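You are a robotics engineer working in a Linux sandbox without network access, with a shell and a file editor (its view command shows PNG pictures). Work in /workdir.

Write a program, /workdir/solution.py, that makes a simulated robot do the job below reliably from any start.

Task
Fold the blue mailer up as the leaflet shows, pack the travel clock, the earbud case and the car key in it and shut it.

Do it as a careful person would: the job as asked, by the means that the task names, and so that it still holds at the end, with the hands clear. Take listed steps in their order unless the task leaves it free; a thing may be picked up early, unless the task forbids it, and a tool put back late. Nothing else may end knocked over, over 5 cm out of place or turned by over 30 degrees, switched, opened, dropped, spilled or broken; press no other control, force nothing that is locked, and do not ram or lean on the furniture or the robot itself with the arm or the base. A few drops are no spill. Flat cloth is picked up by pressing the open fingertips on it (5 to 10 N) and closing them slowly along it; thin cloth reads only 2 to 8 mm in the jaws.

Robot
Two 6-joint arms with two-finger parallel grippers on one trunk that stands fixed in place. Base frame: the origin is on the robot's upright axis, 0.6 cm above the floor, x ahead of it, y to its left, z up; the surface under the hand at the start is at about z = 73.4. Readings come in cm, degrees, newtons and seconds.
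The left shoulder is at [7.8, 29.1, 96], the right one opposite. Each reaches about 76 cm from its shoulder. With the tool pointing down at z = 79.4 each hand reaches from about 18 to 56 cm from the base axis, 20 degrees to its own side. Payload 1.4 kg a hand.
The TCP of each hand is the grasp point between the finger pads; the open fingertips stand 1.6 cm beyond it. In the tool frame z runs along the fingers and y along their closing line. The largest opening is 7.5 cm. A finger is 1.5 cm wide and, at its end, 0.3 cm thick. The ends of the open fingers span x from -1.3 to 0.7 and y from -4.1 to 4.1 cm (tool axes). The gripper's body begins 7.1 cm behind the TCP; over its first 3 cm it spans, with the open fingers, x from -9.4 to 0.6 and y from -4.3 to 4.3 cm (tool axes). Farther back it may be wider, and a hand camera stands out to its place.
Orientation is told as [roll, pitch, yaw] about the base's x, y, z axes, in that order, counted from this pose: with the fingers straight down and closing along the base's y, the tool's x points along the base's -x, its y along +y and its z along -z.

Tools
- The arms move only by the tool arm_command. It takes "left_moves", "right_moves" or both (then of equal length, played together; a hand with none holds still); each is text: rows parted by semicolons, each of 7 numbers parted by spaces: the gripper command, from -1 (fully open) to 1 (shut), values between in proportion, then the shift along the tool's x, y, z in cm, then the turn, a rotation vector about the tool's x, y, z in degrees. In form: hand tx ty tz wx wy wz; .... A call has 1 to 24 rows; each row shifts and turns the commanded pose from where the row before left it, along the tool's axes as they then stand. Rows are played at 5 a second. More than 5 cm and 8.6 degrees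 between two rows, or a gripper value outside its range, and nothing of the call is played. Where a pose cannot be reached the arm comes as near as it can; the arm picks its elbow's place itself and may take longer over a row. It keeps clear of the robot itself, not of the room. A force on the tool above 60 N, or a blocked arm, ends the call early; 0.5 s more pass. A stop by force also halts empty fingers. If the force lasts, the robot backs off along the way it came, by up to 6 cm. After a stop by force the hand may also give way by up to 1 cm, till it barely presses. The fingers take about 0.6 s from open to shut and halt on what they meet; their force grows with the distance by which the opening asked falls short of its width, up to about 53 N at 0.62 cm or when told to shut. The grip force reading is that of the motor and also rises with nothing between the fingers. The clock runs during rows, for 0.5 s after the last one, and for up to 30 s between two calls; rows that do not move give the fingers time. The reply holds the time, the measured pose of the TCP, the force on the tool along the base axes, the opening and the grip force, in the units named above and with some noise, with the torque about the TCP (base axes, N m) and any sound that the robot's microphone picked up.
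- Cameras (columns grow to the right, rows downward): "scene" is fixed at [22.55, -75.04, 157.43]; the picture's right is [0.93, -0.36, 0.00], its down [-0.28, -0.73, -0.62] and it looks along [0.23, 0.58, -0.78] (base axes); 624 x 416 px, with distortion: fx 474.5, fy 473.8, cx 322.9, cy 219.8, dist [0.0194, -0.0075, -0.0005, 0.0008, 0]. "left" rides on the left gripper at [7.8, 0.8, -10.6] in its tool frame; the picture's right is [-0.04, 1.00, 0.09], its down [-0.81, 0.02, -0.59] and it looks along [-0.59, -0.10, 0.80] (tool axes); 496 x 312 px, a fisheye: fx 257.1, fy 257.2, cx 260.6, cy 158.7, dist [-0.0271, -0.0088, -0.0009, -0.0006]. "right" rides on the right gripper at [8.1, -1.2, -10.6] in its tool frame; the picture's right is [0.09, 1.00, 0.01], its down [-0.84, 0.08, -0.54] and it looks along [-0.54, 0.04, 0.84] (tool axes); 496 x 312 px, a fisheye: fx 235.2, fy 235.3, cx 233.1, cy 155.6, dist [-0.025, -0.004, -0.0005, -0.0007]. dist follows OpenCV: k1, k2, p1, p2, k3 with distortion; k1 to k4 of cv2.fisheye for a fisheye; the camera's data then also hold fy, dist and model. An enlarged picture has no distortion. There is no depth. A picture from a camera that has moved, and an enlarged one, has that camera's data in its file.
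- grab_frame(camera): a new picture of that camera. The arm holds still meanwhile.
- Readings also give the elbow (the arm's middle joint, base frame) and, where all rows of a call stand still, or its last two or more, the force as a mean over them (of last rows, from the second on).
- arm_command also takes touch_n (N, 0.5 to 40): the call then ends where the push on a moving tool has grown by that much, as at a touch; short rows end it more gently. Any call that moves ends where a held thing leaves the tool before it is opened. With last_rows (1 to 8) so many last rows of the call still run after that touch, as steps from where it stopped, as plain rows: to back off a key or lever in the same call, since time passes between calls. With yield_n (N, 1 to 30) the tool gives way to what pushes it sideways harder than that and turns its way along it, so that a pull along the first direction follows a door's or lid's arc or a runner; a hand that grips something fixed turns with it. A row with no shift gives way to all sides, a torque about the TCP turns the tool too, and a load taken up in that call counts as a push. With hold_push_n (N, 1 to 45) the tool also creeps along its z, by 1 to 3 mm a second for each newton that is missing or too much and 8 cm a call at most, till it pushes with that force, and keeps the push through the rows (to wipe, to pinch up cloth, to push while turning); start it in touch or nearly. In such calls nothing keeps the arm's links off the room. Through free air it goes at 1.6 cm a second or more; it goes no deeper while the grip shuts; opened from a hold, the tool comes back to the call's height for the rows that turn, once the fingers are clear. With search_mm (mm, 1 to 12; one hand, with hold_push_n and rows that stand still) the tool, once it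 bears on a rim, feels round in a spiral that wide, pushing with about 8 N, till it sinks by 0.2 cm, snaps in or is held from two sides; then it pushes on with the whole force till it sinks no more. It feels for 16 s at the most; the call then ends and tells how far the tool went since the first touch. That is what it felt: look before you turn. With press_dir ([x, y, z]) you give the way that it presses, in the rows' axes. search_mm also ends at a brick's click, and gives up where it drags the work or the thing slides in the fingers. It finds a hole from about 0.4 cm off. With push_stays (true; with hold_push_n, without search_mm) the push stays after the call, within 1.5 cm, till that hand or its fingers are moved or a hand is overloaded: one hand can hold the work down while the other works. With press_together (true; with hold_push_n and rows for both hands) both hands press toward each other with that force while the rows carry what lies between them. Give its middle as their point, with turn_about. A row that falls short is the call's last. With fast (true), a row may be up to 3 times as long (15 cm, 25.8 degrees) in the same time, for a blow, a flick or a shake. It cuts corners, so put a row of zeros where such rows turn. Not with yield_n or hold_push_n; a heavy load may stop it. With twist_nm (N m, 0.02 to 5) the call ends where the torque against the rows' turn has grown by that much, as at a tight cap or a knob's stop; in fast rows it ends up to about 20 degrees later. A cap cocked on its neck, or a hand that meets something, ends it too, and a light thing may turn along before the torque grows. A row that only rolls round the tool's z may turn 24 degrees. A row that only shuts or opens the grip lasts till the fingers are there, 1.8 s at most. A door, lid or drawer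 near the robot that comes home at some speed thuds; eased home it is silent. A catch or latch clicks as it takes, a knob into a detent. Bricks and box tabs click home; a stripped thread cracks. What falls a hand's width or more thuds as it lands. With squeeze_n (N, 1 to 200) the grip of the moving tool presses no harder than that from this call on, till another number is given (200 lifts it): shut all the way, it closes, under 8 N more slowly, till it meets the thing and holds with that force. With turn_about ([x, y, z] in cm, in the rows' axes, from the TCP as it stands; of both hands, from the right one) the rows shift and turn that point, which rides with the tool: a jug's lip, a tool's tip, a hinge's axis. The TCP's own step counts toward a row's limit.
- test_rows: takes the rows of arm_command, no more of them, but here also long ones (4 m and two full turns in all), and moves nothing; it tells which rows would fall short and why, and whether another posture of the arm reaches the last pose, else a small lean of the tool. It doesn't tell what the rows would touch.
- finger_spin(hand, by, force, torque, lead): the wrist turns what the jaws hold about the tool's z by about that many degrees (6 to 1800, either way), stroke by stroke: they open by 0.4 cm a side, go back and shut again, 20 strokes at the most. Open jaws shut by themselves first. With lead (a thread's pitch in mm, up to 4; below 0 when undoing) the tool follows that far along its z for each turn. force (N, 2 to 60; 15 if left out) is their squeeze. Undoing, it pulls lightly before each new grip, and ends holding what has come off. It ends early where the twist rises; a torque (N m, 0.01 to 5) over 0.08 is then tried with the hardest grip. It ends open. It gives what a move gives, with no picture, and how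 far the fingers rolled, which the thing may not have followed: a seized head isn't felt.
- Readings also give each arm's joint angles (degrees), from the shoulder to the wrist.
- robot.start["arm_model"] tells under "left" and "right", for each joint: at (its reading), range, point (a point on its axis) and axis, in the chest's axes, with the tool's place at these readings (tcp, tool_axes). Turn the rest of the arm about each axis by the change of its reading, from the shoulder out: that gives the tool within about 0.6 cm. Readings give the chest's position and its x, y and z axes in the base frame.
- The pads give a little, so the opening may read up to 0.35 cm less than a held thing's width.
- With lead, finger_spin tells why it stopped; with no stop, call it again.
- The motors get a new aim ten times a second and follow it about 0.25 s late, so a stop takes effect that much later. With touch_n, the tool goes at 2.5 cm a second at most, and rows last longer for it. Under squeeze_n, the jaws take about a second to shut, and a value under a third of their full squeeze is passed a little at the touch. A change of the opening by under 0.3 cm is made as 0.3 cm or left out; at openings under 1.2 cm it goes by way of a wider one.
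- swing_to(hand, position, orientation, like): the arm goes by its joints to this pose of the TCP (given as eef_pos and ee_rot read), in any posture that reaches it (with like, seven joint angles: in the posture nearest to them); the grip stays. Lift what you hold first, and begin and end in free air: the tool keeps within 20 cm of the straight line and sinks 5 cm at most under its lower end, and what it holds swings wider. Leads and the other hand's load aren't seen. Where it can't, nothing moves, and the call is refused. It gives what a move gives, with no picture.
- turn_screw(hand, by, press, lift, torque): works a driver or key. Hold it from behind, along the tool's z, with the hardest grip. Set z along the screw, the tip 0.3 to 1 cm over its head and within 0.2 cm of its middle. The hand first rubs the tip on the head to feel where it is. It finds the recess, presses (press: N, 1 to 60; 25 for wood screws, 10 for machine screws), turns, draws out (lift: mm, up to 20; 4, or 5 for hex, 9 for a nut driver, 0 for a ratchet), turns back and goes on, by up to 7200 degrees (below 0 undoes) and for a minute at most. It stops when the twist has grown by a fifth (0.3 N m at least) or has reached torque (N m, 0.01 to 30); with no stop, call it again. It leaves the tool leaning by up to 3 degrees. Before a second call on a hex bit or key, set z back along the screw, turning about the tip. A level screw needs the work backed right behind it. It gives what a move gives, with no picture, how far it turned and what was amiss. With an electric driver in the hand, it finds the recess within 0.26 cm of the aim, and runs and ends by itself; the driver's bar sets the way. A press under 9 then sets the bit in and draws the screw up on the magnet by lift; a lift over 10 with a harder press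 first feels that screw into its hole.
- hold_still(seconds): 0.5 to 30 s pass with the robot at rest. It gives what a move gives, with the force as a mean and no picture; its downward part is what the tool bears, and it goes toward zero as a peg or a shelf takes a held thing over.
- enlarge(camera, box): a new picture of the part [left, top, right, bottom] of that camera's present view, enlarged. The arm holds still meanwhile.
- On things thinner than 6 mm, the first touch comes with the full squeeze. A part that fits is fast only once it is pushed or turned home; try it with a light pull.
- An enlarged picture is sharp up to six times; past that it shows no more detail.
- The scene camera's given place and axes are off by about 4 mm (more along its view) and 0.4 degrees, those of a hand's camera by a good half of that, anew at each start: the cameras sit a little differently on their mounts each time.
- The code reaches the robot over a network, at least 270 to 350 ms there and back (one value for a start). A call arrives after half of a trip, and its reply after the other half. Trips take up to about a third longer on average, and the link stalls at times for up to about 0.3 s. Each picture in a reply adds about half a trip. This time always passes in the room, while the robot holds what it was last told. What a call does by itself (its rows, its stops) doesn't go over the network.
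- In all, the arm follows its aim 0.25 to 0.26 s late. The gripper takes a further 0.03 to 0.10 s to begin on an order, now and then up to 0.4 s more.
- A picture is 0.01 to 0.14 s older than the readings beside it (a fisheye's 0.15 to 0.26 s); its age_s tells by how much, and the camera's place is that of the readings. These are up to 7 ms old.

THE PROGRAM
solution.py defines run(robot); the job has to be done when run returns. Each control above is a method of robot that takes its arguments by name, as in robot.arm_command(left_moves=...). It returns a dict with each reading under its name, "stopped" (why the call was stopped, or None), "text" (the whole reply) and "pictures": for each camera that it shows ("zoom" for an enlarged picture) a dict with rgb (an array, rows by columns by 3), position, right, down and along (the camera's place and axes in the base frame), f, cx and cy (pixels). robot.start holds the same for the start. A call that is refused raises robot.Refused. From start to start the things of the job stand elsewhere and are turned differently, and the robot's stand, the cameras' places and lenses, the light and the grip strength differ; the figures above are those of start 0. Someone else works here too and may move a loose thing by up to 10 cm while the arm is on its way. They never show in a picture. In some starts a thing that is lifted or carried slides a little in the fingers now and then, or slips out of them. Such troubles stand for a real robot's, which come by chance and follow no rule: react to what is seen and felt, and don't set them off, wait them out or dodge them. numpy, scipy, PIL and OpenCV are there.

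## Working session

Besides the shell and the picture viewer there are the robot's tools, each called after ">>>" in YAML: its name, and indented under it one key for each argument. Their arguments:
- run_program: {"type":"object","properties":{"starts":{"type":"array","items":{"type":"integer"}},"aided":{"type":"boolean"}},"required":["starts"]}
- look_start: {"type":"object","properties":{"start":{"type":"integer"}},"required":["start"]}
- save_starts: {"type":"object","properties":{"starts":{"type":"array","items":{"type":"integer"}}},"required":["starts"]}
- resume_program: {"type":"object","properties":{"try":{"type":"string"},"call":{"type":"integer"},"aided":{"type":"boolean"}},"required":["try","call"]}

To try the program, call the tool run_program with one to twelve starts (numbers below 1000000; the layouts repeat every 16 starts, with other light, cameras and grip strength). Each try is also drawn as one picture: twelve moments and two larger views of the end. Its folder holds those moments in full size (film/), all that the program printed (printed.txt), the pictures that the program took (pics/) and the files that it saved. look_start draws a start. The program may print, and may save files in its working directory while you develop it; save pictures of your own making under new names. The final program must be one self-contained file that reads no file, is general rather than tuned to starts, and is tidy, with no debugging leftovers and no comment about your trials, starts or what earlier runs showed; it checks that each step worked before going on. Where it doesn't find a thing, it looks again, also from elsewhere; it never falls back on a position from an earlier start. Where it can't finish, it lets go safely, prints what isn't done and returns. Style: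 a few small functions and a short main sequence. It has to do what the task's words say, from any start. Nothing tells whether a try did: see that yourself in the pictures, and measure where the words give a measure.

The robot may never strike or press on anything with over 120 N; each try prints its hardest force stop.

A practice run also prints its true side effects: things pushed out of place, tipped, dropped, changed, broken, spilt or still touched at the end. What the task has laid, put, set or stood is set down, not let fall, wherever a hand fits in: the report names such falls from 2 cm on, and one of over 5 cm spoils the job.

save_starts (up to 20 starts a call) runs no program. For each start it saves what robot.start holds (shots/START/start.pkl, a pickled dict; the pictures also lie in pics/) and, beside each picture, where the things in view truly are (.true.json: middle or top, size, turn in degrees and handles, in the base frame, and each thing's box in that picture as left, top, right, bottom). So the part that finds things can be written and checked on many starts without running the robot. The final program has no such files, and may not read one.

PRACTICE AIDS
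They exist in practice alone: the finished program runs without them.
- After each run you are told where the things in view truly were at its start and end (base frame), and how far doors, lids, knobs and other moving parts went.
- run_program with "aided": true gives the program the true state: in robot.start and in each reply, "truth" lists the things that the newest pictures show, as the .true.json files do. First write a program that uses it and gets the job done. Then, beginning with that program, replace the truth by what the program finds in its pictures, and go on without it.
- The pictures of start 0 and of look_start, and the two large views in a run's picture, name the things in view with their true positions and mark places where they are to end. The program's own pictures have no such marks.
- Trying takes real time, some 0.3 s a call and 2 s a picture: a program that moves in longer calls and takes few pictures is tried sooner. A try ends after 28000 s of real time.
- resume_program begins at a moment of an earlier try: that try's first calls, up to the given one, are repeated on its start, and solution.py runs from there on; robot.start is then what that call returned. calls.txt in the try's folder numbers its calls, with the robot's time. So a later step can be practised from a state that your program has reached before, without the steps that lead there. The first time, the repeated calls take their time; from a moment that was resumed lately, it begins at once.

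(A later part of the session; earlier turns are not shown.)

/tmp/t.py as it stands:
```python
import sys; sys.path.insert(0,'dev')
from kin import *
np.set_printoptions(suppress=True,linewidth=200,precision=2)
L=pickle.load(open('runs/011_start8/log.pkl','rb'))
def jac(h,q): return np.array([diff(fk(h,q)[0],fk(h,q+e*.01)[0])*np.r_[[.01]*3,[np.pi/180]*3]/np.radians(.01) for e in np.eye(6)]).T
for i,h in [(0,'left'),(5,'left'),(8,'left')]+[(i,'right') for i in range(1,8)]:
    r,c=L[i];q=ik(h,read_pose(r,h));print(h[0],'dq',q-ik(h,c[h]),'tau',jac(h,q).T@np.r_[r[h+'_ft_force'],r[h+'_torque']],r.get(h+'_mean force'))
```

```bash
cd /workdir; cat dev/util.py dev/fitflat.py dev/opt.py dev/mont.py dev/t.py; ls runs; ls runs/062*; ls shots/0 shots/0/pics; cat shots/8/pics/000_scene.true.json | head -c 5000
```

```text
import json,pickle,glob,numpy as np,cv2
from PIL import Image
from scipy.spatial.transform import Rotation as Rot
def loadpic(path):
    d=json.load(open(path[:-4]+'.json')); d={k:(np.array(v) if isinstance(v,list) else v) for k,v in d.items()}
    d['rgb']=np.array(Image.open(path).convert('RGB')); return d
def proj(p,X):
    X=np.asarray(X,float); R=np.array([p['right'],p['down'],p['along']])
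    c=(X-p['position'])@R.T
    if p.get('model')=='fisheye':
        r=np.hypot(c[...,0],c[...,1]); th=np.arctan2(r,c[...,2]); k=p['dist']
        td=th*(1+k[0]*th**2+k[1]*th**4+k[2]*th**6+k[3]*th**8); s=td/np.maximum(r,1e-9); x=c[...,0]*s;y=c[...,1]*s
    else:
        x=c[...,0]/c[...,2];y=c[...,1]/c[...,2]
        if 'dist' in p:
            k1,k2,p1,p2,k3=p['dist'];r2=x*x+y*y;g=1+k1*r2+k2*r2**2+k3*r2**3
            x,y=x*g+2*p1*x*y+p2*(r2+2*x*x),y*g+p1*(r2+2*y*y)+2*p2*x*y
    return np.stack([p['f']*x+p['cx'],p.get('fy',p['f'])*y+p['cy']],-1)
def truth(i):
    T={}
    for c in ['scene','left','right']:
        for t in json.load(open(f'/workdir/shots/{i}/pics/000_{c}.true.json'))['things']: T[t['name']]=t
    return T
def start(i): return pickle.load(open(f'/workdir/shots/{i}/start.pkl','rb'))
def rect(p,c,yaw,z,ur,vr,s):
    u,v=np.meshgrid(np.arange(ur[0],ur[1],1/s),np.arange(vr[1],vr[0],-1/s)); a=np.radians(yaw)
    X=np.stack([c[0]+u*np.cos(a)-v*np.sin(a),c[1]+u*np.sin(a)+v*np.cos(a),u*0+z],-1)
    q=proj(p,X).astype(np.float32)
    return cv2.remap(p['rgb'],q[...,0],q[...,1],cv2.INTER_CUBIC)
HALF=[(0,-11.14),(0.55,-11.28),(0.92,-11.66),(1.05,-12.19),(9.61,-12.19),(9.63,-11.98),(12.5,-11.84),(15.03,-10.44),(15.03,-6.66),(14.6,-6.24),(14.6,-6.06),(16.25,-6.06),(16.25,-5.66),(22.96,-5.32),
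(22.96,5.32),(16.25,5.66),(16.25,6.06),(14.6,6.06),(14.6,6.24),(15.03,6.66),(15.03,10.44),(12.5,11.84),(9.6,12.02),(9.6,12.67),(10.6,13.08),(11.7,13.95),(13,15.45),(14.14,17.38),(14.14,21.15),(8.8,23.03),(8.79,23.79),(8.26,23.79),(8.26,27.3),(7.97,28.35),(7.1,29.18),(6.05,29.43),(0,29.43)]
OUT=np.array(HALF+[(-u,v) for u,v in HALF[-2:0:-1]])
def boxpose(T):
    """precise pose from the pivots"""
    P={'back wall':(0,5.9),'front wall':(0,-5.9),'lid':(0,12.21),'tuck flap':(0,23.67)}
    for s,n in((-1,'left'),(1,'right')):
        P.update({n+' back ear':(9.48*s,9.12),n+' front ear':(9.48*s,-9.1),n+' inner wall':(16.82*s,0),n+' wall top':(16.12*s,0),n+' outer wall':(9.83*s,0),n+' lid wing':(8.69*s,17.8)})
    A=[(0,0)];B=[T['blue mailer']['centre'][:2]]
    for n,p in P.items():
        if 'blue mailer '+n in T: A.append(p);B.append(T['blue mailer '+n]['pivot'][:2])
    A=np.array(A)@[1,1j];B=np.array(B)@[1,1j]
    r=np.sum((B-B.mean())*np.conj(A-A.mean()));r/=abs(r);c=B.mean()-r*A.mean()
    M=np.eye(4);M[:3,:3]=Rot.from_euler('z',np.angle(r)).as_matrix();z=T['blue mailer']
    M[:3,3]=[c.real,c.imag,(z['centre'][2]+sum(z['foot_top_z']))/3]; return M
from util import *
from scipy.optimize import least_squares
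from scipy.ndimage import map_coordinates
pts=[];nrm=[]
for a,b in zip(OUT,np.roll(OUT,-1,0)):
    L=np.linalg.norm(b-a)
    if L<.8: continue
    for t in (np.arange(int(L/.3))+.5)/int(L/.3): pts.append(a+t*(b-a)); nrm.append([(b-a)[1]/L,-(b-a)[0]/L])
pts=np.c_[pts,np.full(len(pts),.15)];nrm=np.c_[nrm,np.zeros(len(pts))]
def moved(p,x,about):
    R=Rot.from_rotvec(x[:3]).as_matrix();q=dict(p)
    for k in('right','down','along'):q[k]=R@p[k]
    q['position']=about+R@(p['position']-about)+x[3:];return q
def fit(p,M,about,x=None,ws=(30,25,20,12,8,5,3,3)):
    X=pts@M[:3,:3].T+M[:3,3];N=nrm@M[:3,:3].T
    f=cv2.GaussianBlur(p['rgb'].astype(np.float32),(0,0),.7);b=(f[...,2]-f[...,0])/(f[...,2]+f[...,0]+20);b2=(f[...,2]-f[...,0])
    x=np.zeros(6) if x is None else x
    for w in ws:
        q=moved(p,x,about);a=proj(q,X);t=proj(q,X+.1*np.cross([0,0,1],N))-a;n=np.c_[t[:,1],-t[:,0]];n/=np.linalg.norm(n,axis=1)[:,None]
        n*=np.sign(np.sum(n*(proj(q,X+.1*N)-a),1))[:,None]
        s=np.arange(-w-2,w+2.1,.25);g=a[:,None]+s[None,:,None]*n[:,None]
        v=map_coordinates(b,[g[...,1],g[...,0]],order=1,cval=0)
        d=v[:,6:-10]-v[:,10:-6];d=np.where((v[:,:-16]>.12)&(v[:,16:]<-.08),d,0);k=d.argmax(1);ok=d.max(1)>.05
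        tg=a+s[8:-8][k][:,None]*n
        r=least_squares(lambda x:np.r_[np.sum((proj(moved(p,x,about),X[ok])-tg[ok])*n[ok],1),x[3:]*.3,x[:3]*3],x,loss='soft_l1',f_scale=w/6);x=r.x
    return x,ok.sum(),np.sqrt(np.mean(r.fun**2)),(X[ok],tg[ok],n[ok]),np.sqrt(np.diag(np.linalg.inv(r.jac.T@r.jac)))
from t import *
import itertools
def _pts(poly,d=.8):
    poly=np.array(poly,float); P=[a+(b-a)*s for a,b in zip(poly,np.roll(poly,-1,0)) for s in np.arange(0,1,.5/max(.5,np.linalg.norm(b-a)))]
    lo,hi=poly.min(0),poly.max(0)
    P+=[(u,v) for u in np.arange(lo[0],hi[0],d) for v in np.arange(lo[1],hi[1],d) if cv2.pointPolygonTest(poly.astype('f4'),(u,v),True)>.3]
    return np.c_[P,np.zeros(len(P))]
PP={p[0]:_pts(p[4]) for p in PAN}
def cloud(ang): return np.vstack([app(fold(None if n=='base' else n,**ang),P) for n,P in PP.items()])
from scipy.spatial import ConvexHull
FH=[ConvexHull(np.array(V,float)).equations for V in FING]
def tooldist(P,gap):
    Q=P.copy(); Q[:,1]=np.abs(Q[:,1])-gap/2
    d=np.min([(Q@E[:,:3].T+E[:,3]).max(1) for E in FH],0)
    return np.minimum(d,(np.abs(P-[-4.4,0,-7.6])-[5,4.3,1]).max(1))
def score(c,k,C,M,p,other=None,detail=False,near=2.):
    h=HANDS[c=='r']; W=M@k[0]; m=margin(h,W)
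    if m<4 and not detail: return -9
    r=np.linalg.norm(C-p,axis=1); n=(r>near)&(r<17); d=tooldist(app(inv(k[0]),C[n]),k[1])-.15
    b=balls(h,W); bb=app(inv(M),b)
    v=dict(tool=(d/np.clip(r[n]/8,0,1)).min(),body=(np.linalg.norm(C[::2,None]-bb[8:14],axis=2)-BALLS[8:14,4]).min(),table=min(app(k[0],[(x,y,z) for x,z in((-9.4,-5.1),(-9.4,-8.6),(.6,-6.6),(9.5,-12)) for y in(-4.3,4.3)])[:,2].min(),(bb[8:,2]-BALLS[8:,4]).min()),margin=(m-4)/6,chest=chest(b)-1)
    if other is not None: v['arms']=apart(b,balls(HANDS[c!='r'],M@other[0]))-1
    return ' '.join('%s %.1f'%kv for kv in v.items()) if detail else min(v.values())
def best(c,frames,M,other=None,LU=range(-10,71,10),LV=range(-50,41,10),HD=range(-270,-29,20),cap=2.,w=.006,**kk):
    G=np.array(list(itertools.product(LU,LV,HD)),float); S=[]
    for p,ang in frames:
        C=cloud(ang); S.append(np.minimum(cap,[score(c,key(p,g[:2],g[2],**kk),C,M,p,other) for g in G]))
    D=np.linalg.norm((G[:,None]-G)*[1,1,.5],axis=2); D=w*D+1e3*(D>35); V=S[0]; back=[]
    for s in S[1:]: A=V[None]-D; back.append(A.argmax(1)); V=A.max(1)+s
    i=[V.argmax()]
    for b in back[::-1]: i.append(b[i[-1]])
    for (p,ang),j in zip(frames,i[::-1]): print(np.round(p,1),G[j],score(c,key(p,G[j,:2],G[j,2],**kk),cloud(ang),M,p,other,True))
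import sys,glob,numpy as np,cv2
from PIL import Image
run=sorted(glob.glob('/workdir/runs/%s*'%sys.argv[1]))[-1] if sys.argv[1]!='last' else sorted(glob.glob('/workdir/runs/*'))[-1]
fs=sorted(glob.glob(run+'/pics/*%s.png'%sys.argv[2]));n=len(fs);fs=eval('fs[%s]'%sys.argv[3]) if ',' not in sys.argv[3] else [fs[int(i)] for i in sys.argv[3].split(',') if i]
cols=int(sys.argv[4]) if len(sys.argv)>4 else 3;w=int(sys.argv[5]) if len(sys.argv)>5 else 480;hh=w*2//3
ims=[]
for f in fs:
    im=np.array(Image.open(f).convert('RGB').resize((w,hh),Image.LANCZOS));im=(255*(im/255.)**.7).astype(np.uint8);cv2.putText(im,f.split('/')[-1][:-4],(3,14),0,.5,(255,255,0));ims.append(im)
while len(ims)%cols: ims.append(ims[0]*0)
Image.fromarray(np.vstack([np.hstack(ims[i:i+cols]) for i in range(0,len(ims),cols)])).save('/workdir/pics/a.png');print(run,n)
import sys,time; sys.path.insert(0,'/workdir/dev')
from phys import *
for n in('th8','h2','ops'): exec(compile(open('/workdir/dev/%s.py'%n).read(),n,'exec'))
def trial(fn,**k):
    p=Phys(**k); x=X(p); x.look('start'); x.park()
    try: fn(x)
    except Exception as e:
        import traceback; print([(f.filename,f.lineno) for f in traceback.extract_tb(e.__traceback__)][1:4],repr(e))
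    p.grab_frame(); return p
RESUME=None
def grid(keys,xs=(36,39,42),ys=(-10,-5,0,5,10,15),yaws=(-20,0,20)):
    for yaw in yaws:
        print('yaw',yaw,' | '.join(' '.join('%3.0f'%min(margin(HANDS[c=='r'],mk([X,Y,73.5],rot('z',yaw))@k[0]) for c,k in keys) for Y in ys) for X in xs))
002_start3
003_start8
004_start8
005_start8
006_start8
007_start8
008_start8
009_start8
010_start8
011_start8
012_start8
013_start8
014_start8
015_start8
016_start8
017_start8
018_start8
019_start8
020_start1
020_start2
020_start5
020_start8
021_start8
022_start8
023_start8
024_start8
025_start8
026_start8
027_start8
028_start8
029_start8
030_start8
031_start8
032_start8
033_start8
034_start8
035_start8
036_start8
037_start8
038_start8
039_start8
040_start8
041_start8
042_start8
043_start8
044_start8
045_start8
046_start8
047_start8
048_start8
049_start8
050_start8
051_start8
052_start8
053_start8
054_start8
055_start8
056_start8
057_start8
058_start8
059_start8
060_start8
061_start8
062_start8
calls.txt
film
film.png
log.pkl
pics
printed.txt
solution.py
states.pkl
shots/0:
pics
start.pkl

shots/0/pics:
000_left.json
000_left.png
000_left.true.json
000_right.json
000_right.png
000_right.true.json
000_scene.json
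000_scene.png
000_scene.true.json
{"time_s": 0.0, "things": [{"name": "blue mailer", "centre": [40.1, 9.6, 73.5], "size": [19.6, 11.8, 0.3], "yaw": -112.0, "tilt": 0, "foot_top_z": [73.4, 73.7], "box": [263, 188, 310, 246]}, {"name": "travel clock", "centre": [52.6, 41.3, 74.2], "size": [5.6, 5.6, 1.7], "yaw": -87.0, "tilt": 0, "foot_top_z": [73.4, 75.1], "box": [286, 124, 305, 141]}, {"name": "blue mailer inside", "top": [40.5, 9.4, 73.7], "size": [15.2, 9.1], "yaw": -112.0}, {"name": "earbud case", "centre": [25.8, 42.6, 74.5], "size": [4.7, 6.6, 2.2], "yaw": -94.0, "tilt": 0, "foot_top_z": [73.4, 75.5], "box": [207, 140, 228, 155]}, {"name": "car key", "centre": [44.0, -30.2, 74.2], "size": [3.6, 7.5, 1.7], "yaw": -148.0, "tilt": 0, "foot_top_z": [73.4, 75.1]}, {"name": "blue mailer left front ear", "centre": [36.5, 24.2, 73.5], "handles": [[37.6, 25.9, 73.5]], "moves": "turns", "axis": [0.93, -0.38, 0.0], "pivot": [35.3, 21.8, 73.5], "now": -0.0, "shut_open": [90.0, 0.0], "box": [252, 175, 273, 189]}, {"name": "blue mailer left wall top", "centre": [46.4, 24.8, 73.5], "moves": "turns", "axis": [0.93, -0.38, 0.0], "pivot": [46.2, 24.5, 73.5], "now": 0.0, "shut_open": [90.0, 0.0], "box": [275, 171, 310, 175]}, {"name": "blue mailer left inner wall", "centre": [47.7, 28.0, 73.5], "handles": [[48.6, 30.1, 73.5]], "moves": "turns", "axis": [0.93, -0.38, 0.0], "pivot": [46.5, 25.1, 73.5], "now": 0.0, "shut_open": [90.0, 0.0], "box": [275, 157, 311, 173]}, {"name": "blue mailer left outer wall", "centre": [45.1, 21.6, 73.5], "moves": "turns", "axis": [0.93, -0.38, 0.0], "pivot": [43.9, 18.7, 73.5], "now": -0.0, "shut_open": [90.0, 0.0], "box": [271, 173, 312, 191]}, {"name": "blue mailer front wall", "centre": [31.8, 13.0, 73.5], "moves": "turns", "axis": [0.38, 0.93, 0.0],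 "pivot": [34.7, 11.8, 73.5], "now": 0.0, "shut_open": [90.0, 0.0], "box": [240, 188, 272, 243]}, {"name": "blue mailer left back ear", "centre": [53.0, 17.4, 73.5], "handles": [[53.4, 19.5, 73.5]], "moves": "turns", "axis": [0.93, -0.38, 0.0], "pivot": [52.2, 14.9, 73.5], "now": 0.0, "shut_open": [90.0, 0.0], "box": [311, 178, 330, 192]}, {"name": "blue mailer right inner wall", "centre": [32.6, -8.9, 73.5], "handles": [[31.7, -11.0, 73.5]], "moves": "turns", "axis": [-0.93, 0.38, 0.0], "pivot": [33.7, -6.0, 73.5], "now": 0.0, "shut_open": [90.0, 0.0], "box": [258, 266, 302, 291]}, {"name": "blue mailer right front ear", "centre": [27.3, 1.7, 73.5], "handles": [[26.8, -0.3, 73.5]], "moves": "turns", "axis": [-0.93, 0.38, 0.0], "pivot": [28.1, 4.3, 73.5], "now": -0.0, "shut_open": [90.0, 0.0], "box": [240, 241, 262, 261]}, {"name": "blue mailer back wall", "centre": [48.5, 6.1, 73.5], "moves": "turns", "axis": [-0.38, -0.93, 0.0], "pivot": [45.6, 7.3, 73.5], "now": -0.0, "shut_open": [90.0, 0.0], "box": [305, 192, 331, 247]}, {"name": "blue mailer right wall top", "centre": [33.9, -5.7, 73.5], "moves": "turns", "axis": [-0.93, 0.38, 0.0], "pivot": [34.0, -5.4, 73.5], "now": 0.0, "shut_open": [90.0, 0.0], "box": [260, 264, 302, 269]}, {"name": "blue mailer right outer wall", "centre": [35.2, -2.5, 73.5], "moves": "turns", "axis": [-0.93, 0.38, 0.0], "pivot": [36.4, 0.5, 73.5], "now": -0.0, "shut_open": [90.0, 0.0], "box": [259, 243, 305, 267]}]}
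```

```bash
cd /workdir; for r in 025 028 030 032 034 036 038 040 042 044 046 050 051 052 053 054 055 056 057 058 059 060 061 062; do ls -d runs/$r* >/dev/null 2>&1 && ls runs/$r* | tr '\n' ' '; echo; done | head -30; python3 - <<'E'
from PIL import Image
import glob
ims=[Image.open(f'/workdir/shots/{i}/pics/000_scene.png') for i in range(16)]
W=Image.new('RGB',(4*500,4*333))
for i,m in enumerate(ims): W.paste(m.resize((500,333)),(i%4*500,i//4*333))
W.save('/workdir/pics/a.png'); print([m.size for m in ims])
E
```

```text
calls.txt film film.png pics printed.txt solution.py 
calls.txt film film.png pics printed.txt solution.py 
calls.txt film film.png log.pkl pics printed.txt solution.py 
calls.txt film film.png log.pkl pics printed.txt solution.py states.pkl 
calls.txt film film.png log.pkl pics printed.txt solution.py states.pkl 
calls.txt film film.png log.pkl pics printed.txt solution.py states.pkl 
calls.txt film film.png log.pkl pics printed.txt solution.py states.pkl 
calls.txt film film.png log.pkl pics printed.txt solution.py states.pkl 
calls.txt film film.png log.pkl pics printed.txt solution.py states.pkl 
calls.txt film film.png log.pkl pics printed.txt solution.py states.pkl 
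calls.txt film film.png log.pkl pics printed.txt solution.py states.pkl 
calls.txt film film.png log.pkl pics printed.txt solution.py states.pkl 
calls.txt film film.png log.pkl pics printed.txt solution.py states.pkl 
calls.txt film film.png log.pkl pics printed.txt solution.py states.pkl 
calls.txt film film.png log.pkl pics printed.txt solution.py states.pkl 
calls.txt film film.png log.pkl pics printed.txt solution.py states.pkl 
calls.txt film film.png log.pkl pics printed.txt solution.py states.pkl 
calls.txt film film.png log.pkl pics printed.txt solution.py states.pkl 
calls.txt film film.png log.pkl pics printed.txt solution.py states.pkl 
calls.txt film film.png log.pkl pics printed.txt solution.py states.pkl 
calls.txt film film.png log.pkl pics printed.txt solution.py states.pkl 
calls.txt film film.png log.pkl pics printed.txt solution.py states.pkl 
calls.txt film film.png log.pkl pics printed.txt solution.py states.pkl 
calls.txt film film.png log.pkl pics printed.txt solution.py states.pkl 
[(624, 416), (624, 416), (624, 416), (624, 416), (624, 416), (624, 416), (624, 416), (624, 416), (624, 416), (624, 416), (624, 416), (624, 416), (624, 416), (624, 416), (624, 416), (624, 416)]
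```

View /workdir/pics/a.png

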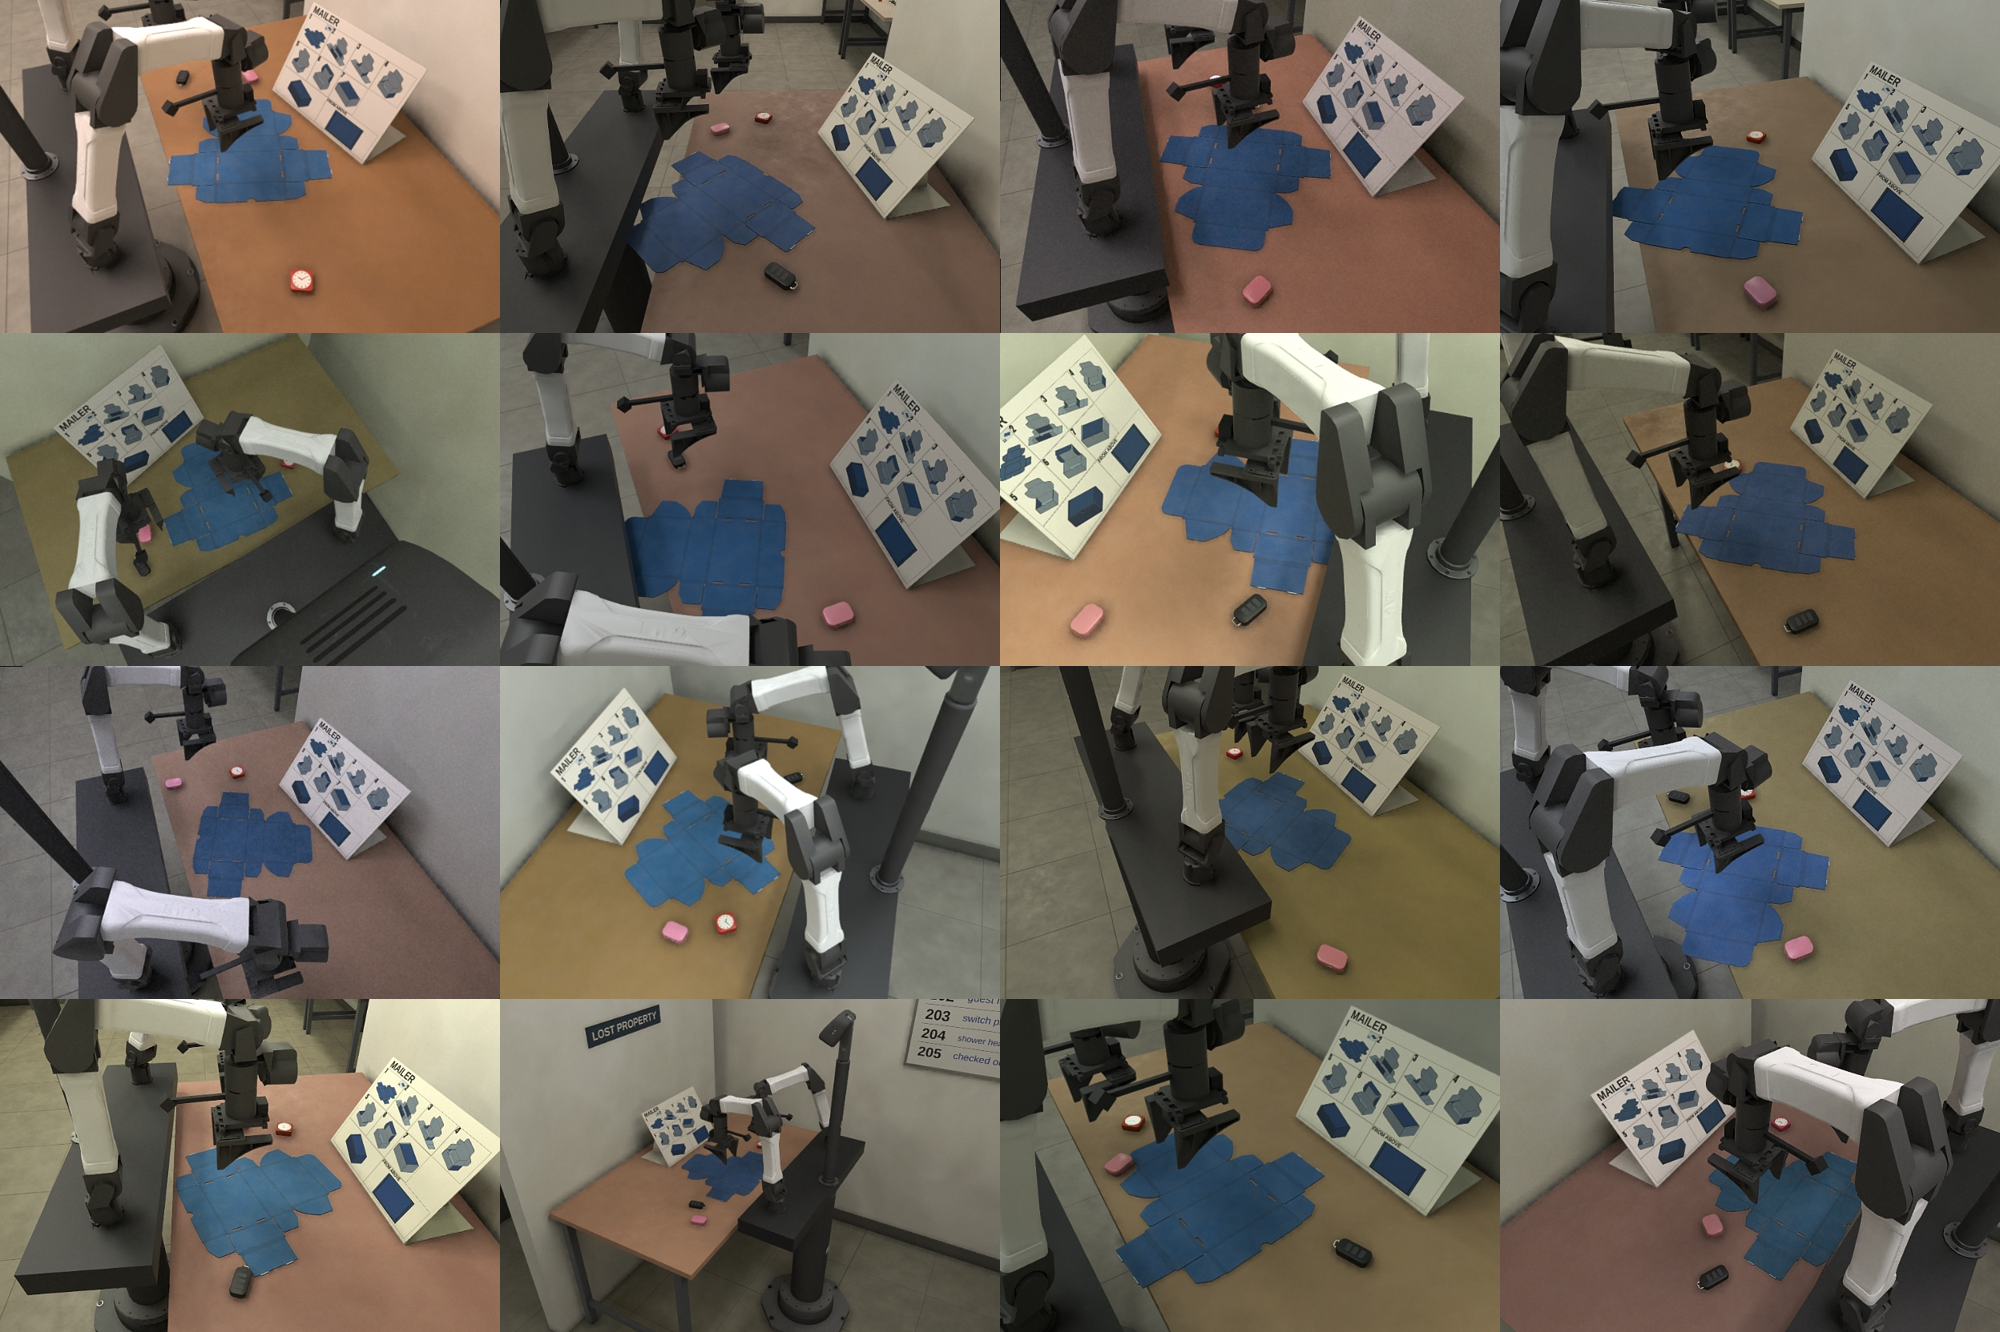

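```bash
cd /workdir; for r in 037 038 039 040 041 042 043 044 045 046 053 054 055 056 057 058 060 062; do echo "== $r: $(head -c 300 runs/$r*/calls.txt | head -1 | cut -c1-80)"; awk '/^def main/{p=1} /^def run/{p=0} p' runs/$r*/solution.py | tail -n +2 | cut -c1-260; done
```

```text
== 037: 1 0.2 s grab_frame
    G = lambda *a: gripF(*a, psi=-8)
    x.go(r=[G(80, 2.5, 4)] * 3 + [G(80, 10, 4)]); x.park('r'); x.look()
    x.go(l=[G(80, 22, 4), G(80, 10, 4), G(80, 2.5, 4), G(80)], wait=3)
    carry(x, on(mk([0, 0, .4]), G(80)), mk([39, 0, x.z], rot('z', -90)), 'l')
    x.go(l=[G(80, 2.5, 4)] * 3 + [G(80, 10, 4)]); x.look('placed')
    x.go(r=key([24, 0, 12], (7, 0), -90)); hold(x, 'l', (-3, 0), (-22, -15), -135)
    if x.real: lift(x, 'r', np.array([16.82, 0]), 0, 6.14, -90, top=65, push=9, ft=3)
    ear(x, 1); ear(x, 0); raise_side(x); roll(x)
== 038: 1 0.2 s grab_frame
    G = lambda *a: gripF(*a, psi=-8)
    x.go(r=[G(80, 2.5, 4)] * 3 + [G(80, 10, 4)]); x.park('r'); x.look()
    x.go(l=[G(80, 10, 4), G(80, 2.5, 4), G(80)], wait=3)
    carry(x, on(mk([0, 0, .4]), G(80)), mk([39, 0, x.z], rot('z', -90)), 'l')
    x.go(l=[G(80, 2.5, 4)] * 3 + [G(80, 10, 4)]); x.look('placed')
    x.go(r=key([24, 0, 12], (7, 0), -90)); hold(x, 'l', (-3, 0), (-22, -15), -135)
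    if x.real: lift(x, 'r', np.array([16.82, 0]), 0, 6.14, -90, top=65, push=9, ft=3)
    ear(x, 1); ear(x, 0); raise_side(x); roll(x)
== 039: 1 0.2 s grab_frame
    ear(x, 1); ear(x, 0); raise_side(x); roll(x)
== 040: 1 0.2 s grab_frame
    nudge(x, 'F'); x.go(r=key([22, 0, 15], (35, 0), -170)); nudge(x, 'B'); x.go(r=key([22, 0, 18], (15, -10), -120)); roll(x)
== 041: 1 0.2 s grab_frame
    print(x.now('l')[:3,3], x.now('r')[:3,3], x.M[:2,3], x.flip)
    x.go(r=key([-2, -14, 12], (-8, -15), 180)); hold(x, 'l', (-3, 14), (-5, 25), 180, F=12)
    k = lambda a, F=0, side=-1, up=0: key(app(fold('F', F=a), [-3, -11.1, .3 * side]) + [0, 0, up], (-8, np.interp(a, [60, 130], [-35, -8]) if side < 0 else 0), 180) + ([0, .2 * F, -F],)
    x.go(r=[k(60, up=8), k(60)] + [k(a) for a in np.linspace(70, 135, 9)], wait=1, say=135); x.look()
    for a, F in ((143, 8), (148, 16), (153, 24), (157, 30)):
        x.go(r=[k(a, F)], step=.3, wait=1, say=a); x.look()
    x.go(r=[k(a) for a in np.linspace(140, 60, 12)]); x.look('rest')
    x.robot.hold_still(seconds=20); x.look('later')
    x.go(r=[k(60, up=4), k(110, 0, 1, 4), k(110, 0, 1)] + [k(a, 0, 1) for a in (90, 75, 60)], wait=1); x.look('out')
    x.go(r=[k(a, 0, 1) for a in (70, 80, 90, 110)]); x.look('rest')
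    x.go(r=[k(110, 0, 1, 4), k(60, up=4), k(60)] + [k(a) for a in (75, 85, 95)], wait=1); x.look('in')
    x.go(r=[k(a) for a in (85, 75, 60)]); x.look('rest')
== 042: 1 0.2 s grab_frame
    if x.real:
        x.flip = True; x.look(); x.park(); x.look()
        off = hold(x, 'l', (-3, -1.5), (-5, 28), 180); lift(x, 'r', np.array([-3, -5.9]), -90, 6.29, 180, top=65); off()
    take_flap(x); carry(x, on(mk([0, 0, .3]), gripL(0, 0, 33)), mk([38, -1, x.z], rot('z', 8)), 'l'); back_wall(x); press_back(x); front_wall(x); turn_front(x)
== 043: 1 0.2 s grab_frame
    x.go(l=[holdF(a) for a in (70, 55)] + [holdF(55, 3, 4)] * 3 + [holdF(55, 9, 4), key([-26, 0, 14], (-30, 0), -90)]); x.flip = False; x.look()
    f = 52; x.go(l=[holdF2(f, 10, 4), holdF2(f, 3, 4), holdF2(f)], wait=3)
    x.go(l=[holdF2(a, F=3) for a in np.linspace(f, 89, 5)], wait=1, say='hold'); x.look()
    ear(x, 1); ear(x, 0); x.go(l=holdF2(89, F=15), say='down'); x.look()
    lift(x, 'r', np.array([16.82, -1.5]), 0, 6.14, -90, top=65, push=9, ft=3)
    raise_side(x); nudge(x); x.go(l=holdF2(93, F=6)); roll(x)
== 044: 1 0.2 s grab_frame
    x.go(l=[holdF(a) for a in (70, 55)] + [holdF(55, 3, 4)] * 3 + [holdF(55, 9, 4), key([-26, 0, 14], (-30, 0), -90)]); x.flip = False; x.look()
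    f = 52; x.go(l=[holdF2(f+3, 9, 4, e=65), holdF2(f, 3, 4, e=62), holdF2(f, e=62)], wait=3)
    x.go(l=[holdF2(a, F=3) for a in np.linspace(62, 89, 5)], wait=1, say='hold'); x.look()
    ear(x, 1); ear(x, 0); x.go(l=holdF2(89, F=15), say='down'); x.look()
    lift(x, 'r', np.array([16.82, -1.5]), 0, 6.14, -90, top=65, push=9, ft=3)
    raise_side(x); nudge(x); x.go(l=holdF2(93, F=6)); roll(x)
== 045: 1 0.2 s grab_frame
    nudge(x); x.go(l=holdF2(91, F=5)); roll(x)
== 046: 1 0.2 s grab_frame
    x.go(l=holdF2(90, F=5)); roll(x)
== 053: 1 0.2 s grab_frame
    x.flip = True
    x.go(l=[holdS(10, 4), holdS(3, 4)]); x.go(l=[holdS()] * 5, squeeze_n=15, say='held')
    x.flip = False
    x.go(l=[holdF2(90, 3, 4)] * 3 + [holdF2(90, 12, 4)]); x.flip = True
    x.go(r=[key([18, 0, 16], (25, -10), -90)]); x.look('over')
    ear(x, 1); ear(x, 0)
    raise_side(x)
== 054: 1 0.2 s grab_frame
    k = lambda a, F=0: key(app(fold('ri', ri=a), [21.3, -1.5, .3]), (0, -20), -90) + ([0, 0, -F],)
    x.go(r=[key([16, -1.5, 9], (0, -20), -90), k(80)] + [k(a) for a in np.linspace(70, 0, 7)] + [k(0, 6)], wait=1)
    x.go(r=[k(a) for a in (0, 20, 50, 70)] + [key([22, 0, 16], (25, -10), -90)]); x.look('flat')
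    ear(x, 1); ear(x, 0)
    raise_side(x)
== 055: 1 0.2 s grab_frame
    roll(x); click(x)
    x.go(r=[key([22, 0, 16], (15, -10), -90)]); x.look('done')
== 056: 1 0.2 s grab_frame
    x.go(l=[key([-9.48, -1.5, 3], (0, -28), -90, 3)] * 3 + [holdS(3, 3)] + [holdS()] * 5 + [holdS(F=5)])
    roll(x); click(x)
    x.go(r=[key([22, 0, 16], (15, -10), -90)]); x.look('done')
== 057: 1 0.2 s grab_frame
    c = lambda z, g, F=0: key([9.5, 3, z], (0, -47), -90, g) + ([0, 0, -F, .07 * F, 0, 0],)
    x.go(r=[key([9.5, -1.5, 2.8], (0, -28), -90, 1.7)] * 3)
    x.go(r=[c(2.4, 1.7)], step=1, say='lean'); x.look()
    x.go(r=[c(2.4, 0)] * 6, squeeze_n=6, say='sq'); x.look()
    for z, F in ((1.7, 0), (1.3, 4), (1.1, 10), (1.1, 16)):
        r = x.go(r=[c(z, 0, F)], step=.3, wait=1, say='press'); x.look()
        if r.get('heard'): break
    x.go(r=[c(1.5, 0), c(1.7, 3), c(1.7, 3), c(1.7, 3), c(5, 3), key([9.5, -1.5, 9], (0, -28), -90, 3)], squeeze_n=200); x.look('open')
== 058: 1 0.2 s grab_frame
    x.go(r=key([22, 0, 16], (35, -10), -120))
    wing(x)
    x.go(r=[holdL(0, 3)] * 3 + [holdL(0, 3, 8)]); x.look('free')
== 060: 1 0.2 s grab_frame
    x.go(l=[holdS(3, 3)] * 3 + [holdS(9, 3)]); x.flip = False
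    x.go(r=key([19, 0, 13], (45, -15), -140), l=[key([-14, -6, 13], (-20, -30), -90, 3), key([-9.48, -4, 8], (0, -35), -90, 3)]); x.look()
    H = lambda g=0, F=0: on(mk([0, -1.5, 0]), holdS2(3, g, F))
    x.go(l=[key([-9.48, -4, 8], (0, -35), -90, 3), H(3)]); x.go(l=[H()] * 5 + [H(0, 10)], squeeze_n=25)
    wing(x)
    x.go(r=[holdL(0, 3)] * 3 + [holdL(0, 3, 7)]); x.look('free')
    flap(x)
    x.go(l=[H(3)] * 3 + [key([-9.48, -4, 8], (0, -35), -90, 3), key([-16, -2, 10], (-25, -20), -90, 0)]); x.look()
    close(x)
== 062: 1 0.2 s grab_frame
    H = lambda g=0, F=0: on(mk([0, -1.5, 0]), holdS2(3, g, F))
    flap(x)
    x.go(l=[H(3)] * 3 + [key([-9.48, -4, 8], (0, -35), -90, 3), key([-16, -2, 10], (-25, -20), -90, 0)]); x.look()
    close(x)
```

```bash
cd /workdir; cat dev/model.py | head -50; cat dev/phys.py; cat runs/005_start8/solution.py | tail -40 | cut -c1-220
```

```text
"""my own MuJoCo model of the cell (metres); geometry measured from pictures"""
import numpy as np, mujoco
from kin import *
def f(v): return ' '.join('%.6g'%x for x in np.ravel(v))
def m(v): return f(np.array(v,float)/100)
# panels: name,parent,pivot(u,v),axis,polygon
def panels():
    P=[('base',None,(0,0),None,[(-9.83,-5.9),(9.83,-5.9),(9.83,5.9),(-9.83,5.9)]),
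    ('F','base',(0,-5.9),(-1,0,0),[(-9.61,-12.19),(9.61,-12.19),(9.61,-5.9),(-9.61,-5.9)]),
    ('B','base',(0,5.9),(1,0,0),[(-9.61,5.9),(9.61,5.9),(9.61,12.21),(-9.61,12.21)]),
    ('lid','B',(0,12.21),(1,0,0),[(-8.79,12.21),(8.79,12.21),(8.79,23.67),(-8.79,23.67)]),
    ('flap','lid',(0,23.67),(1,0,0),[(-8.26,23.67),(8.26,23.67),(8.26,27.3),(7.97,28.35),(7.1,29.18),(6.05,29.43),(-6.05,29.43),(-7.1,29.18),(-7.97,28.35),(-8.26,27.3)])]
    ear=np.array([(9.48,6.24),(14.6,6.24),(15.03,6.66),(15.03,10.44),(12.5,11.84),(9.48,12.0)])
    for s,n in((-1,'l'),(1,'r')):
        S=np.array([s,1]);a=(0,-s,0)
        P+=[(n+'fe','F',(9.48*s,-9.1),a,ear*[s,-1]),(n+'be','B',(9.48*s,9.1),a,ear*S),
        (n+'o','base',(9.83*s,0),a,S*[(9.83,-6.06),(16.12,-6.06),(16.12,6.06),(9.83,6.06)]),
        (n+'t',n+'o',(16.12*s,0),a,S*[(16.12,-5.66),(16.82,-5.66),(16.82,5.66),(16.12,5.66)]),
        (n+'i',n+'t',(16.82*s,0),a,S*[(16.82,-5.63),(22.93,-5.32),(22.93,5.32),(16.82,5.63)]),
        (n+'w','lid',(8.69*s,17.8),a,S*[(8.69,12.54),(9.6,12.67),(10.6,13.08),(11.7,13.95),(13,15.45),(14.14,17.38),(14.14,21.15),(8.69,23.03)])]
    return P
PAN=panels()
FING=[[(x,y,z) for z,x0,x1,t in sec for x in(x0,x1) for y in(0,t)] for sec in(
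 ((1.6,-.85,.35,.25),(0,-2.3,.4,.6),(-2,-4.2,.45,1.1)),((-2,-4.2,.45,1.1),(-3.8,-6.2,.5,2.)),((-3.8,-6.2,.5,2.),(-5.1,-9.4,.55,2.7),(-6.6,-9.4,.55,2.7)))]
TCP0=np.array([28.11,30,104.37])
def arm(h,meshes,mu=1.2):
    s=1 if h=='left' else -1;Y=np.array([1,s,1.]);n=h[0];x=''
    tl=lambda p:(TCP0+np.array(p)*[-1,1,-1])*Y
    cyl=lambda nm,a,b,r,t='cylinder':f'<geom name="{n}_{nm}" class="{n}" type="{t}" fromto="{m(np.array(a)*Y)} {m(np.array(b)*Y)}" size="{r/100}"/>'
    box=lambda nm,c,sz,e='':f'<geom name="{n}_{nm}" class="{n}" type="box" pos="{m(c)}" size="{m(sz)}" {e}/>'
    G=['',cyl('upper',(8,30,96),(8,30,122.4),3.3,'capsule'),cyl('fore',(12,30,128.4),(32.5,30,128.4),3.2,'capsule')+cyl('elbow',(8,25.5,122.4),(8,34.5,122.4),3.8),
       cyl('j4',(32.5,26.7,128.4),(32.5,33.3,128.4),3.1)+cyl('j5',(36,30,121),(42.3,30,121),3.1),cyl('j6',(32.5,30,124),(32.5,30,118.5),2.9),
       cyl('motor',(32.5,30,118.5),(32.5,30,112.8),2.85)+box('plate',tl((-4.4,0,-7.6)),(5,4.3,1))+box('knob',tl((-8.5,0,-9.6)),(1.1,1.6,1.1))
       +box('boom',tl((3,.5,-12)),(4.5,.4,.4))+box('cam',tl((8.4,1,-11.7)),(1.1,1.1,1.1),'euler="0 -36 0"')]
    for j in range(6):
        a=AXES[j]*([1,1,1] if s>0 else [-1,1,-1]);mm,c=MASS[j]
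        x+=f'<body name="{n}{j}" gravcomp="1"><inertial pos="{m(np.array(c)*Y)}" mass="{max(mm,.1)}" diaginertia="0.001 0.001 0.001"/><joint name="{n}{j}" pos="{m(PIV[j]*Y)}" axis="{f(a)}" armature="{.03 if j<3 else .005}" damping="{5 if j<3 else 1.5}" frictionloss="{.3 if j<3 else .1}"/>'+G[j]
    x+=f'<site name="{h}" pos="{m(TCP0*Y)}" xyaxes="-1 0 0 0 1 0"/>'
    for k in(1,-1):
        x+=f'<body name="{n}f{k}" gravcomp="1"><inertial pos="{m(tl((-2,0,-3)))}" mass=".05" diaginertia="1e-4 1e-4 1e-4"/><joint name="{n}f{k}" type="slide" axis="0 {k} 0" range="0 .0375" armature=".5" damping="60"/>'
        for i,V in enumerate(FING):
            meshes.append(f'<mesh name="{n}f{k}{i}" vertex="{m(TCP0*Y+np.array(V)*[-1,k,-1])}"/>');x+=f'<geom name="{n}_fing{"+" if k>0 else "-"}{i}" class="{n}" type="mesh" mesh="{n}f{k}{i}" friction="{mu} .005 .0001"/>'
        x+='</body>'
    return x+'</body>'*6
WID={'F':19,'B':19,'lid':17.5,'flap':16.5,'fe':5.8,'be':5.8,'o':12,'t':11.3,'i':11.3,'w':10.5}
def build(zt=74.,mu=1.5,mucard=.4,mutable=.4,dens=160,dt=.002,kk=.065,lo=-90):
    meshes=[]
    def body(nm):
        _,par,pv,ax,poly=[p for p in PAN if p[0]==nm][0];poly=np.array(poly,float)
        if nm[1:]=='i': poly[1:3,0]*=22.85/22.93
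"""physics stand-in on my own model"""
from sim import *
import copy

class Phys:
    class Refused(Exception): pass
    def __init__(s,xy=(38,-5),yaw=0,ang={},ratio=.6,zt=73.35,**k):
        s.mo=mo=build(zt,**k); s.d=d=mujoco.MjData(mo); s.H=hulls(mo); s.ratio=ratio; s.zt=zt
        s.start=start(8); s.T={h:read_pose(s.start,h) for h in HANDS}; s.g={h:-1 for h in HANDS}; s.sq={h:53 for h in HANDS}
        d.joint('box').qpos=[xy[0]/100,xy[1]/100,(zt+.15)/100,np.cos(np.radians(yaw/2)),0,0,np.sin(np.radians(yaw/2))]
        s.hq=np.array([mo.joint(n).qposadr[0] for n in LONG]); s.aq={h:np.array([mo.joint(h[0]+str(j)).qposadr[0] for j in range(6)]) for h in HANDS}
        s.hj=np.array([mo.joint(n).id for n in LONG]); s.k0=mo.jnt_stiffness[s.hj].copy(); a0=np.radians([ang.get(n,0) for n in LONG])/ratio; s.mx=.2+np.maximum(a0,0); s.mn=-.2+np.minimum(a0,0)
        for n,a in ang.items(): d.joint(n).qpos=np.radians(a); mo.qpos_spring[mo.joint(n).qposadr]=np.radians(a)
        for h in HANDS:
            setarm(mo,d,h,s.T[h],7.5); mo.qpos_spring[s.aq[h]]=d.qpos[s.aq[h]]
            for j in range(6): mo.jnt_stiffness[mo.joint(h[0]+str(j)).id]=KP[j]
        s.fq={h:[mo.joint(h[0]+k).qposadr[0] for k in('f1','f-1')] for h in HANDS}
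        s.L=geoms(mo,'l_'); s.R=geoms(mo,'r_'); s.C=geoms(mo,'chest'); s.names=[mo.geom(i).name for i in range(mo.ngeom)]; s.n=0; s.seen={}; s.frames=[]; s.lock=set(); s.step(.2)
    def step(s,t,q1={}):
        mo,d=s.mo,s.d; n=max(1,round(t/.01)); q0={h:mo.qpos_spring[s.aq[h]].copy() for h in q1}
        for i in range(n):
            for h in q1: mo.qpos_spring[s.aq[h]]=q0[h]+(np.radians(q1[h]-REST)-q0[h])*(i+1)/n
            for h in HANDS: d.qfrc_applied[s.fq[h]]=np.clip(85*(3.75*(1-s.g[h])-100*d.qpos[s.fq[h]].sum()-.7*(s.g[h]>.999))*.6,-s.sq[h],s.sq[h])
            q=d.qpos[s.hq]; s.mx=np.maximum(s.mx,q); s.mn=np.minimum(s.mn,q); m=np.maximum(s.mx,-s.mn)
            mo.qpos_spring[s.hq]=s.ratio*np.where(s.mx>=-s.mn,s.mx-.2,s.mn+.2); mo.jnt_stiffness[s.hj]=s.k0*.2/(m-s.ratio*(m-.2))*np.interp(m,[1,2.5],[1,.6])
            mujoco.mj_step(mo,d,round(.01/mo.opt.timestep))
        for k in 'lr':
            a=[np.degrees(d.joint(k+c).qpos[0]) for c in 'oti']
            if k not in s.lock and a[0]>84 and sum(a)>265:
                s.lock.add(k); print('  [click]',k)
                for c in 'oti': mo.qpos_spring[mo.joint(k+c).qposadr]=np.pi/2; mo.jnt_stiffness[mo.joint(k+c).id]=2
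        f=np.zeros(6)
        for i,c in enumerate(d.contact):
            a,b=sorted([s.names[c.geom1],s.names[c.geom2]],key=lambda n:n[1:2]!='_')
            if a[1:2]=='_':
                mujoco.mj_contactForce(mo,d,i,f)
                if f[0]>.02: s.seen[a+':'+b]=max(s.seen.get(a+':'+b,0),f[0])
        for v in (mindist(mo,d,s.L,s.R,.015),mindist(mo,d,s.L[3:]+s.R[3:],s.C,.015)):
            if v[1]: k='NEAR '+v[1]+':'+v[2]; s.seen[k]=min(s.seen.get(k,9),v[0])
        s.frames.append((s.n,d.qpos.copy()))
    def pose(s): b=s.d.body('base'); return mk(b.xpos*100,b.xmat.reshape(3,3))
    def angles(s): return dict(zip(LONG,np.degrees(s.d.qpos[s.hq])))
    def rep(s):
        r=dict(s.start); r['text']=''; s.n+=1; M=s.pose()
        r['truth']=[dict(name='blue mailer',centre=M[:3,3].round(2),yaw=np.degrees(np.arctan2(M[1,0],M[0,0])),tilt=round(np.degrees(np.arccos(min(1,M[2,2])))),foot_top_z=[s.zt,s.zt+.3])]
        r['truth']+=[dict(name='blue mailer '+LONG[n],now=a,pivot=app(M,[*[p[2] for p in PAN if p[0]==n][0],0])) for n,a in s.angles().items()]
        for h in HANDS:
            t=s.d.site(h); r[h+'_eef_pos']=t.xpos*100; r[h+'_ee_rot']=Rot.from_matrix(t.xmat.reshape(3,3)@DOWN).as_euler('xyz',degrees=True); r[h+'_finger_gap']=round(100*s.d.qpos[s.fq[h]].sum(),2)
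            r[h+'_ft_force']=''; r[h+'_grip_force']=round(-s.d.qfrc_applied[s.fq[h][0]],1)
        return r
    def arm_command(s,squeeze_n=None,**k):
        R={h:[np.array(r.split(),float) for r in k[h+'_moves'].split(';')] for h in HANDS if h+'_moves' in k}
        for i in range(max(map(len,R.values()))):
            for h in R:
                v=R[h][i]; s.T[h]=s.T[h]@mk(v[1:4],rv(v[4:])); s.g[h]=v[0]
                if squeeze_n: s.sq[h]=min(53,squeeze_n)
            s.step(.2,{h:ik(h,s.T[h]) for h in R})
        s.step(.4); return s.rep()
    def grab_frame(s,**k):
        if s.seen: print('    [f%d]'%len(s.frames),' '.join('%s=%.1f'%kv for kv in s.seen.items())); s.seen={}
        return s.rep()
    enlarge=grab_frame
    def hold_still(s,**k): return s.rep()
    def film(s,idx,views=((200,25),),span=50,cols=4,W=380,Hh=290,at=(0,0,8),out='/workdir/pics/a.png',skip=('upper','elbow','fore','chest','chestl','chestr')):
        d=mujoco.MjData(s.mo); ims=[]
        for i in idx:
            d.qpos[:]=s.frames[min(i,len(s.frames)-1)][1]; mujoco.mj_kinematics(s.mo,d)
            for az,el in views:
                im=render(s.mo,d,s.H,d.body('base').xpos*100+at,az,el,span,W,Hh,skip); cv2.putText(im,str(i),(3,14),0,.5,(0,0,0)); ims.append(im)
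        while len(ims)%cols: ims.append(ims[0]*0)
        Image.fromarray(np.vstack([np.hstack(ims[i:i+cols]) for i in range(0,len(ims),cols)])).save(out)
    q2 = np.arctan2(r, up) - np.arctan2(25.22 * np.sin(bend), 26.4 + 25.22 * np.cos(bend)); q3 = bend + np.arctan2(6, 24.5)
    q5 = np.pi / 2 + np.arcsin(np.clip(z @ side, -1, 1))
    q6 = np.arctan2(np.cross(-ax5, x) @ -z, -ax5 @ x)
    return np.degrees([-a, q2, q3, pitch - q2 - q3, q5, q6])
def margin(h, T):
    q = ik(h, T); return min((q - LO - [0, 0, 20, 0, 0, 0]).min(), (HI - q).min())
def interp(A, B, s):
    w = Rot.from_matrix(A[:3, :3].T @ B[:3, :3]).as_rotvec()
    return mk(A[:3, 3] + s * (B[:3, 3] - A[:3, 3]), A[:3, :3] @ Rot.from_rotvec(w * s).as_matrix())
def run(robot):
    r = robot.start; log = []
    cmd = {h: read_pose(r, h) for h in ('left', 'right')}
    def go(h, T, g=-1, **k):
        r = robot.arm_command(**{h + '_moves': txt(rows_to(cmd[h], T, g) + [[g, 0, 0, 0, 0, 0, 0]] * 2)}, **k); cmd[h] = T
        print(h[0], np.round(T[:3, 3]), *err(T, read_pose(r, h)), np.round(np.delete(r[h + '_joint angles'], 2) - ik(h, T), 1), r['stopped'] or '')
        return r
    rng = np.random.default_rng(0)
    for h, o in (('left', 'right'), ('right', 'left')):
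        s = 1 if h == 'left' else -1
        go(o, mk([28, -42 * s, 100], DOWN))
        for k in range(30):
            while True:
                p = np.array([40, 8, 88]) + rng.uniform(-1, 1, 3) * [12, 14, 8]
                R = rot('xy', rng.uniform(-1, 1, 2) * [35, 30] + [-15 * s, -10]) @ rot('z', s * rng.uniform(-130, 60)) @ DOWN
                T = mk(p, R)
                if len(rows_to(cmd[h], T, 0)) < 22 and min(margin(h, interp(cmd[h], T, t)) for t in np.linspace(.1, 1, 10)) > 4: break
            r = go(h, T)
            r['pictures'] = robot.grab_frame(camera=h)['pictures']; r['cmd'] = T; r['h'] = h
            log.append(r)
        robot.swing_to(hand=h, position=[28, 30 * s, 100], orientation=[0, 0, 0]); cmd[h] = mk([28, 30 * s, 100], DOWN)
    pickle.dump(log, open('cal.pkl', 'wb')); log = []
    c = robot.start['pictures']['scene']
    go('right', mk([28, -50, 95], DOWN))
    for g, yaw in ((-1, 0), (1, 0), (1, -90), (-1, -90)):
        T = mk([32, 0, 105], rot('x', -48) @ rot('z', yaw) @ DOWN)
        go('left', T, g); r = go('left', T, g)
        d = T[:3, 3] - 6 * T[:3, 2] - 2 * T[:3, 0] - c['position']; x = c['cx'] + c['f'] * (d @ c['right']) / (d @ c['along']); y = c['cy'] + c['f'] * (d @ c['down']) / (d @ c['along'])
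        r['pictures'] = {**robot.enlarge(camera='scene', box=[x - 75, y - 50, x + 75, y + 50])['pictures'], **robot.grab_frame(camera='left')['pictures']}
        log.append(r)
    pickle.dump(log, open('grip.pkl', 'wb'))
```

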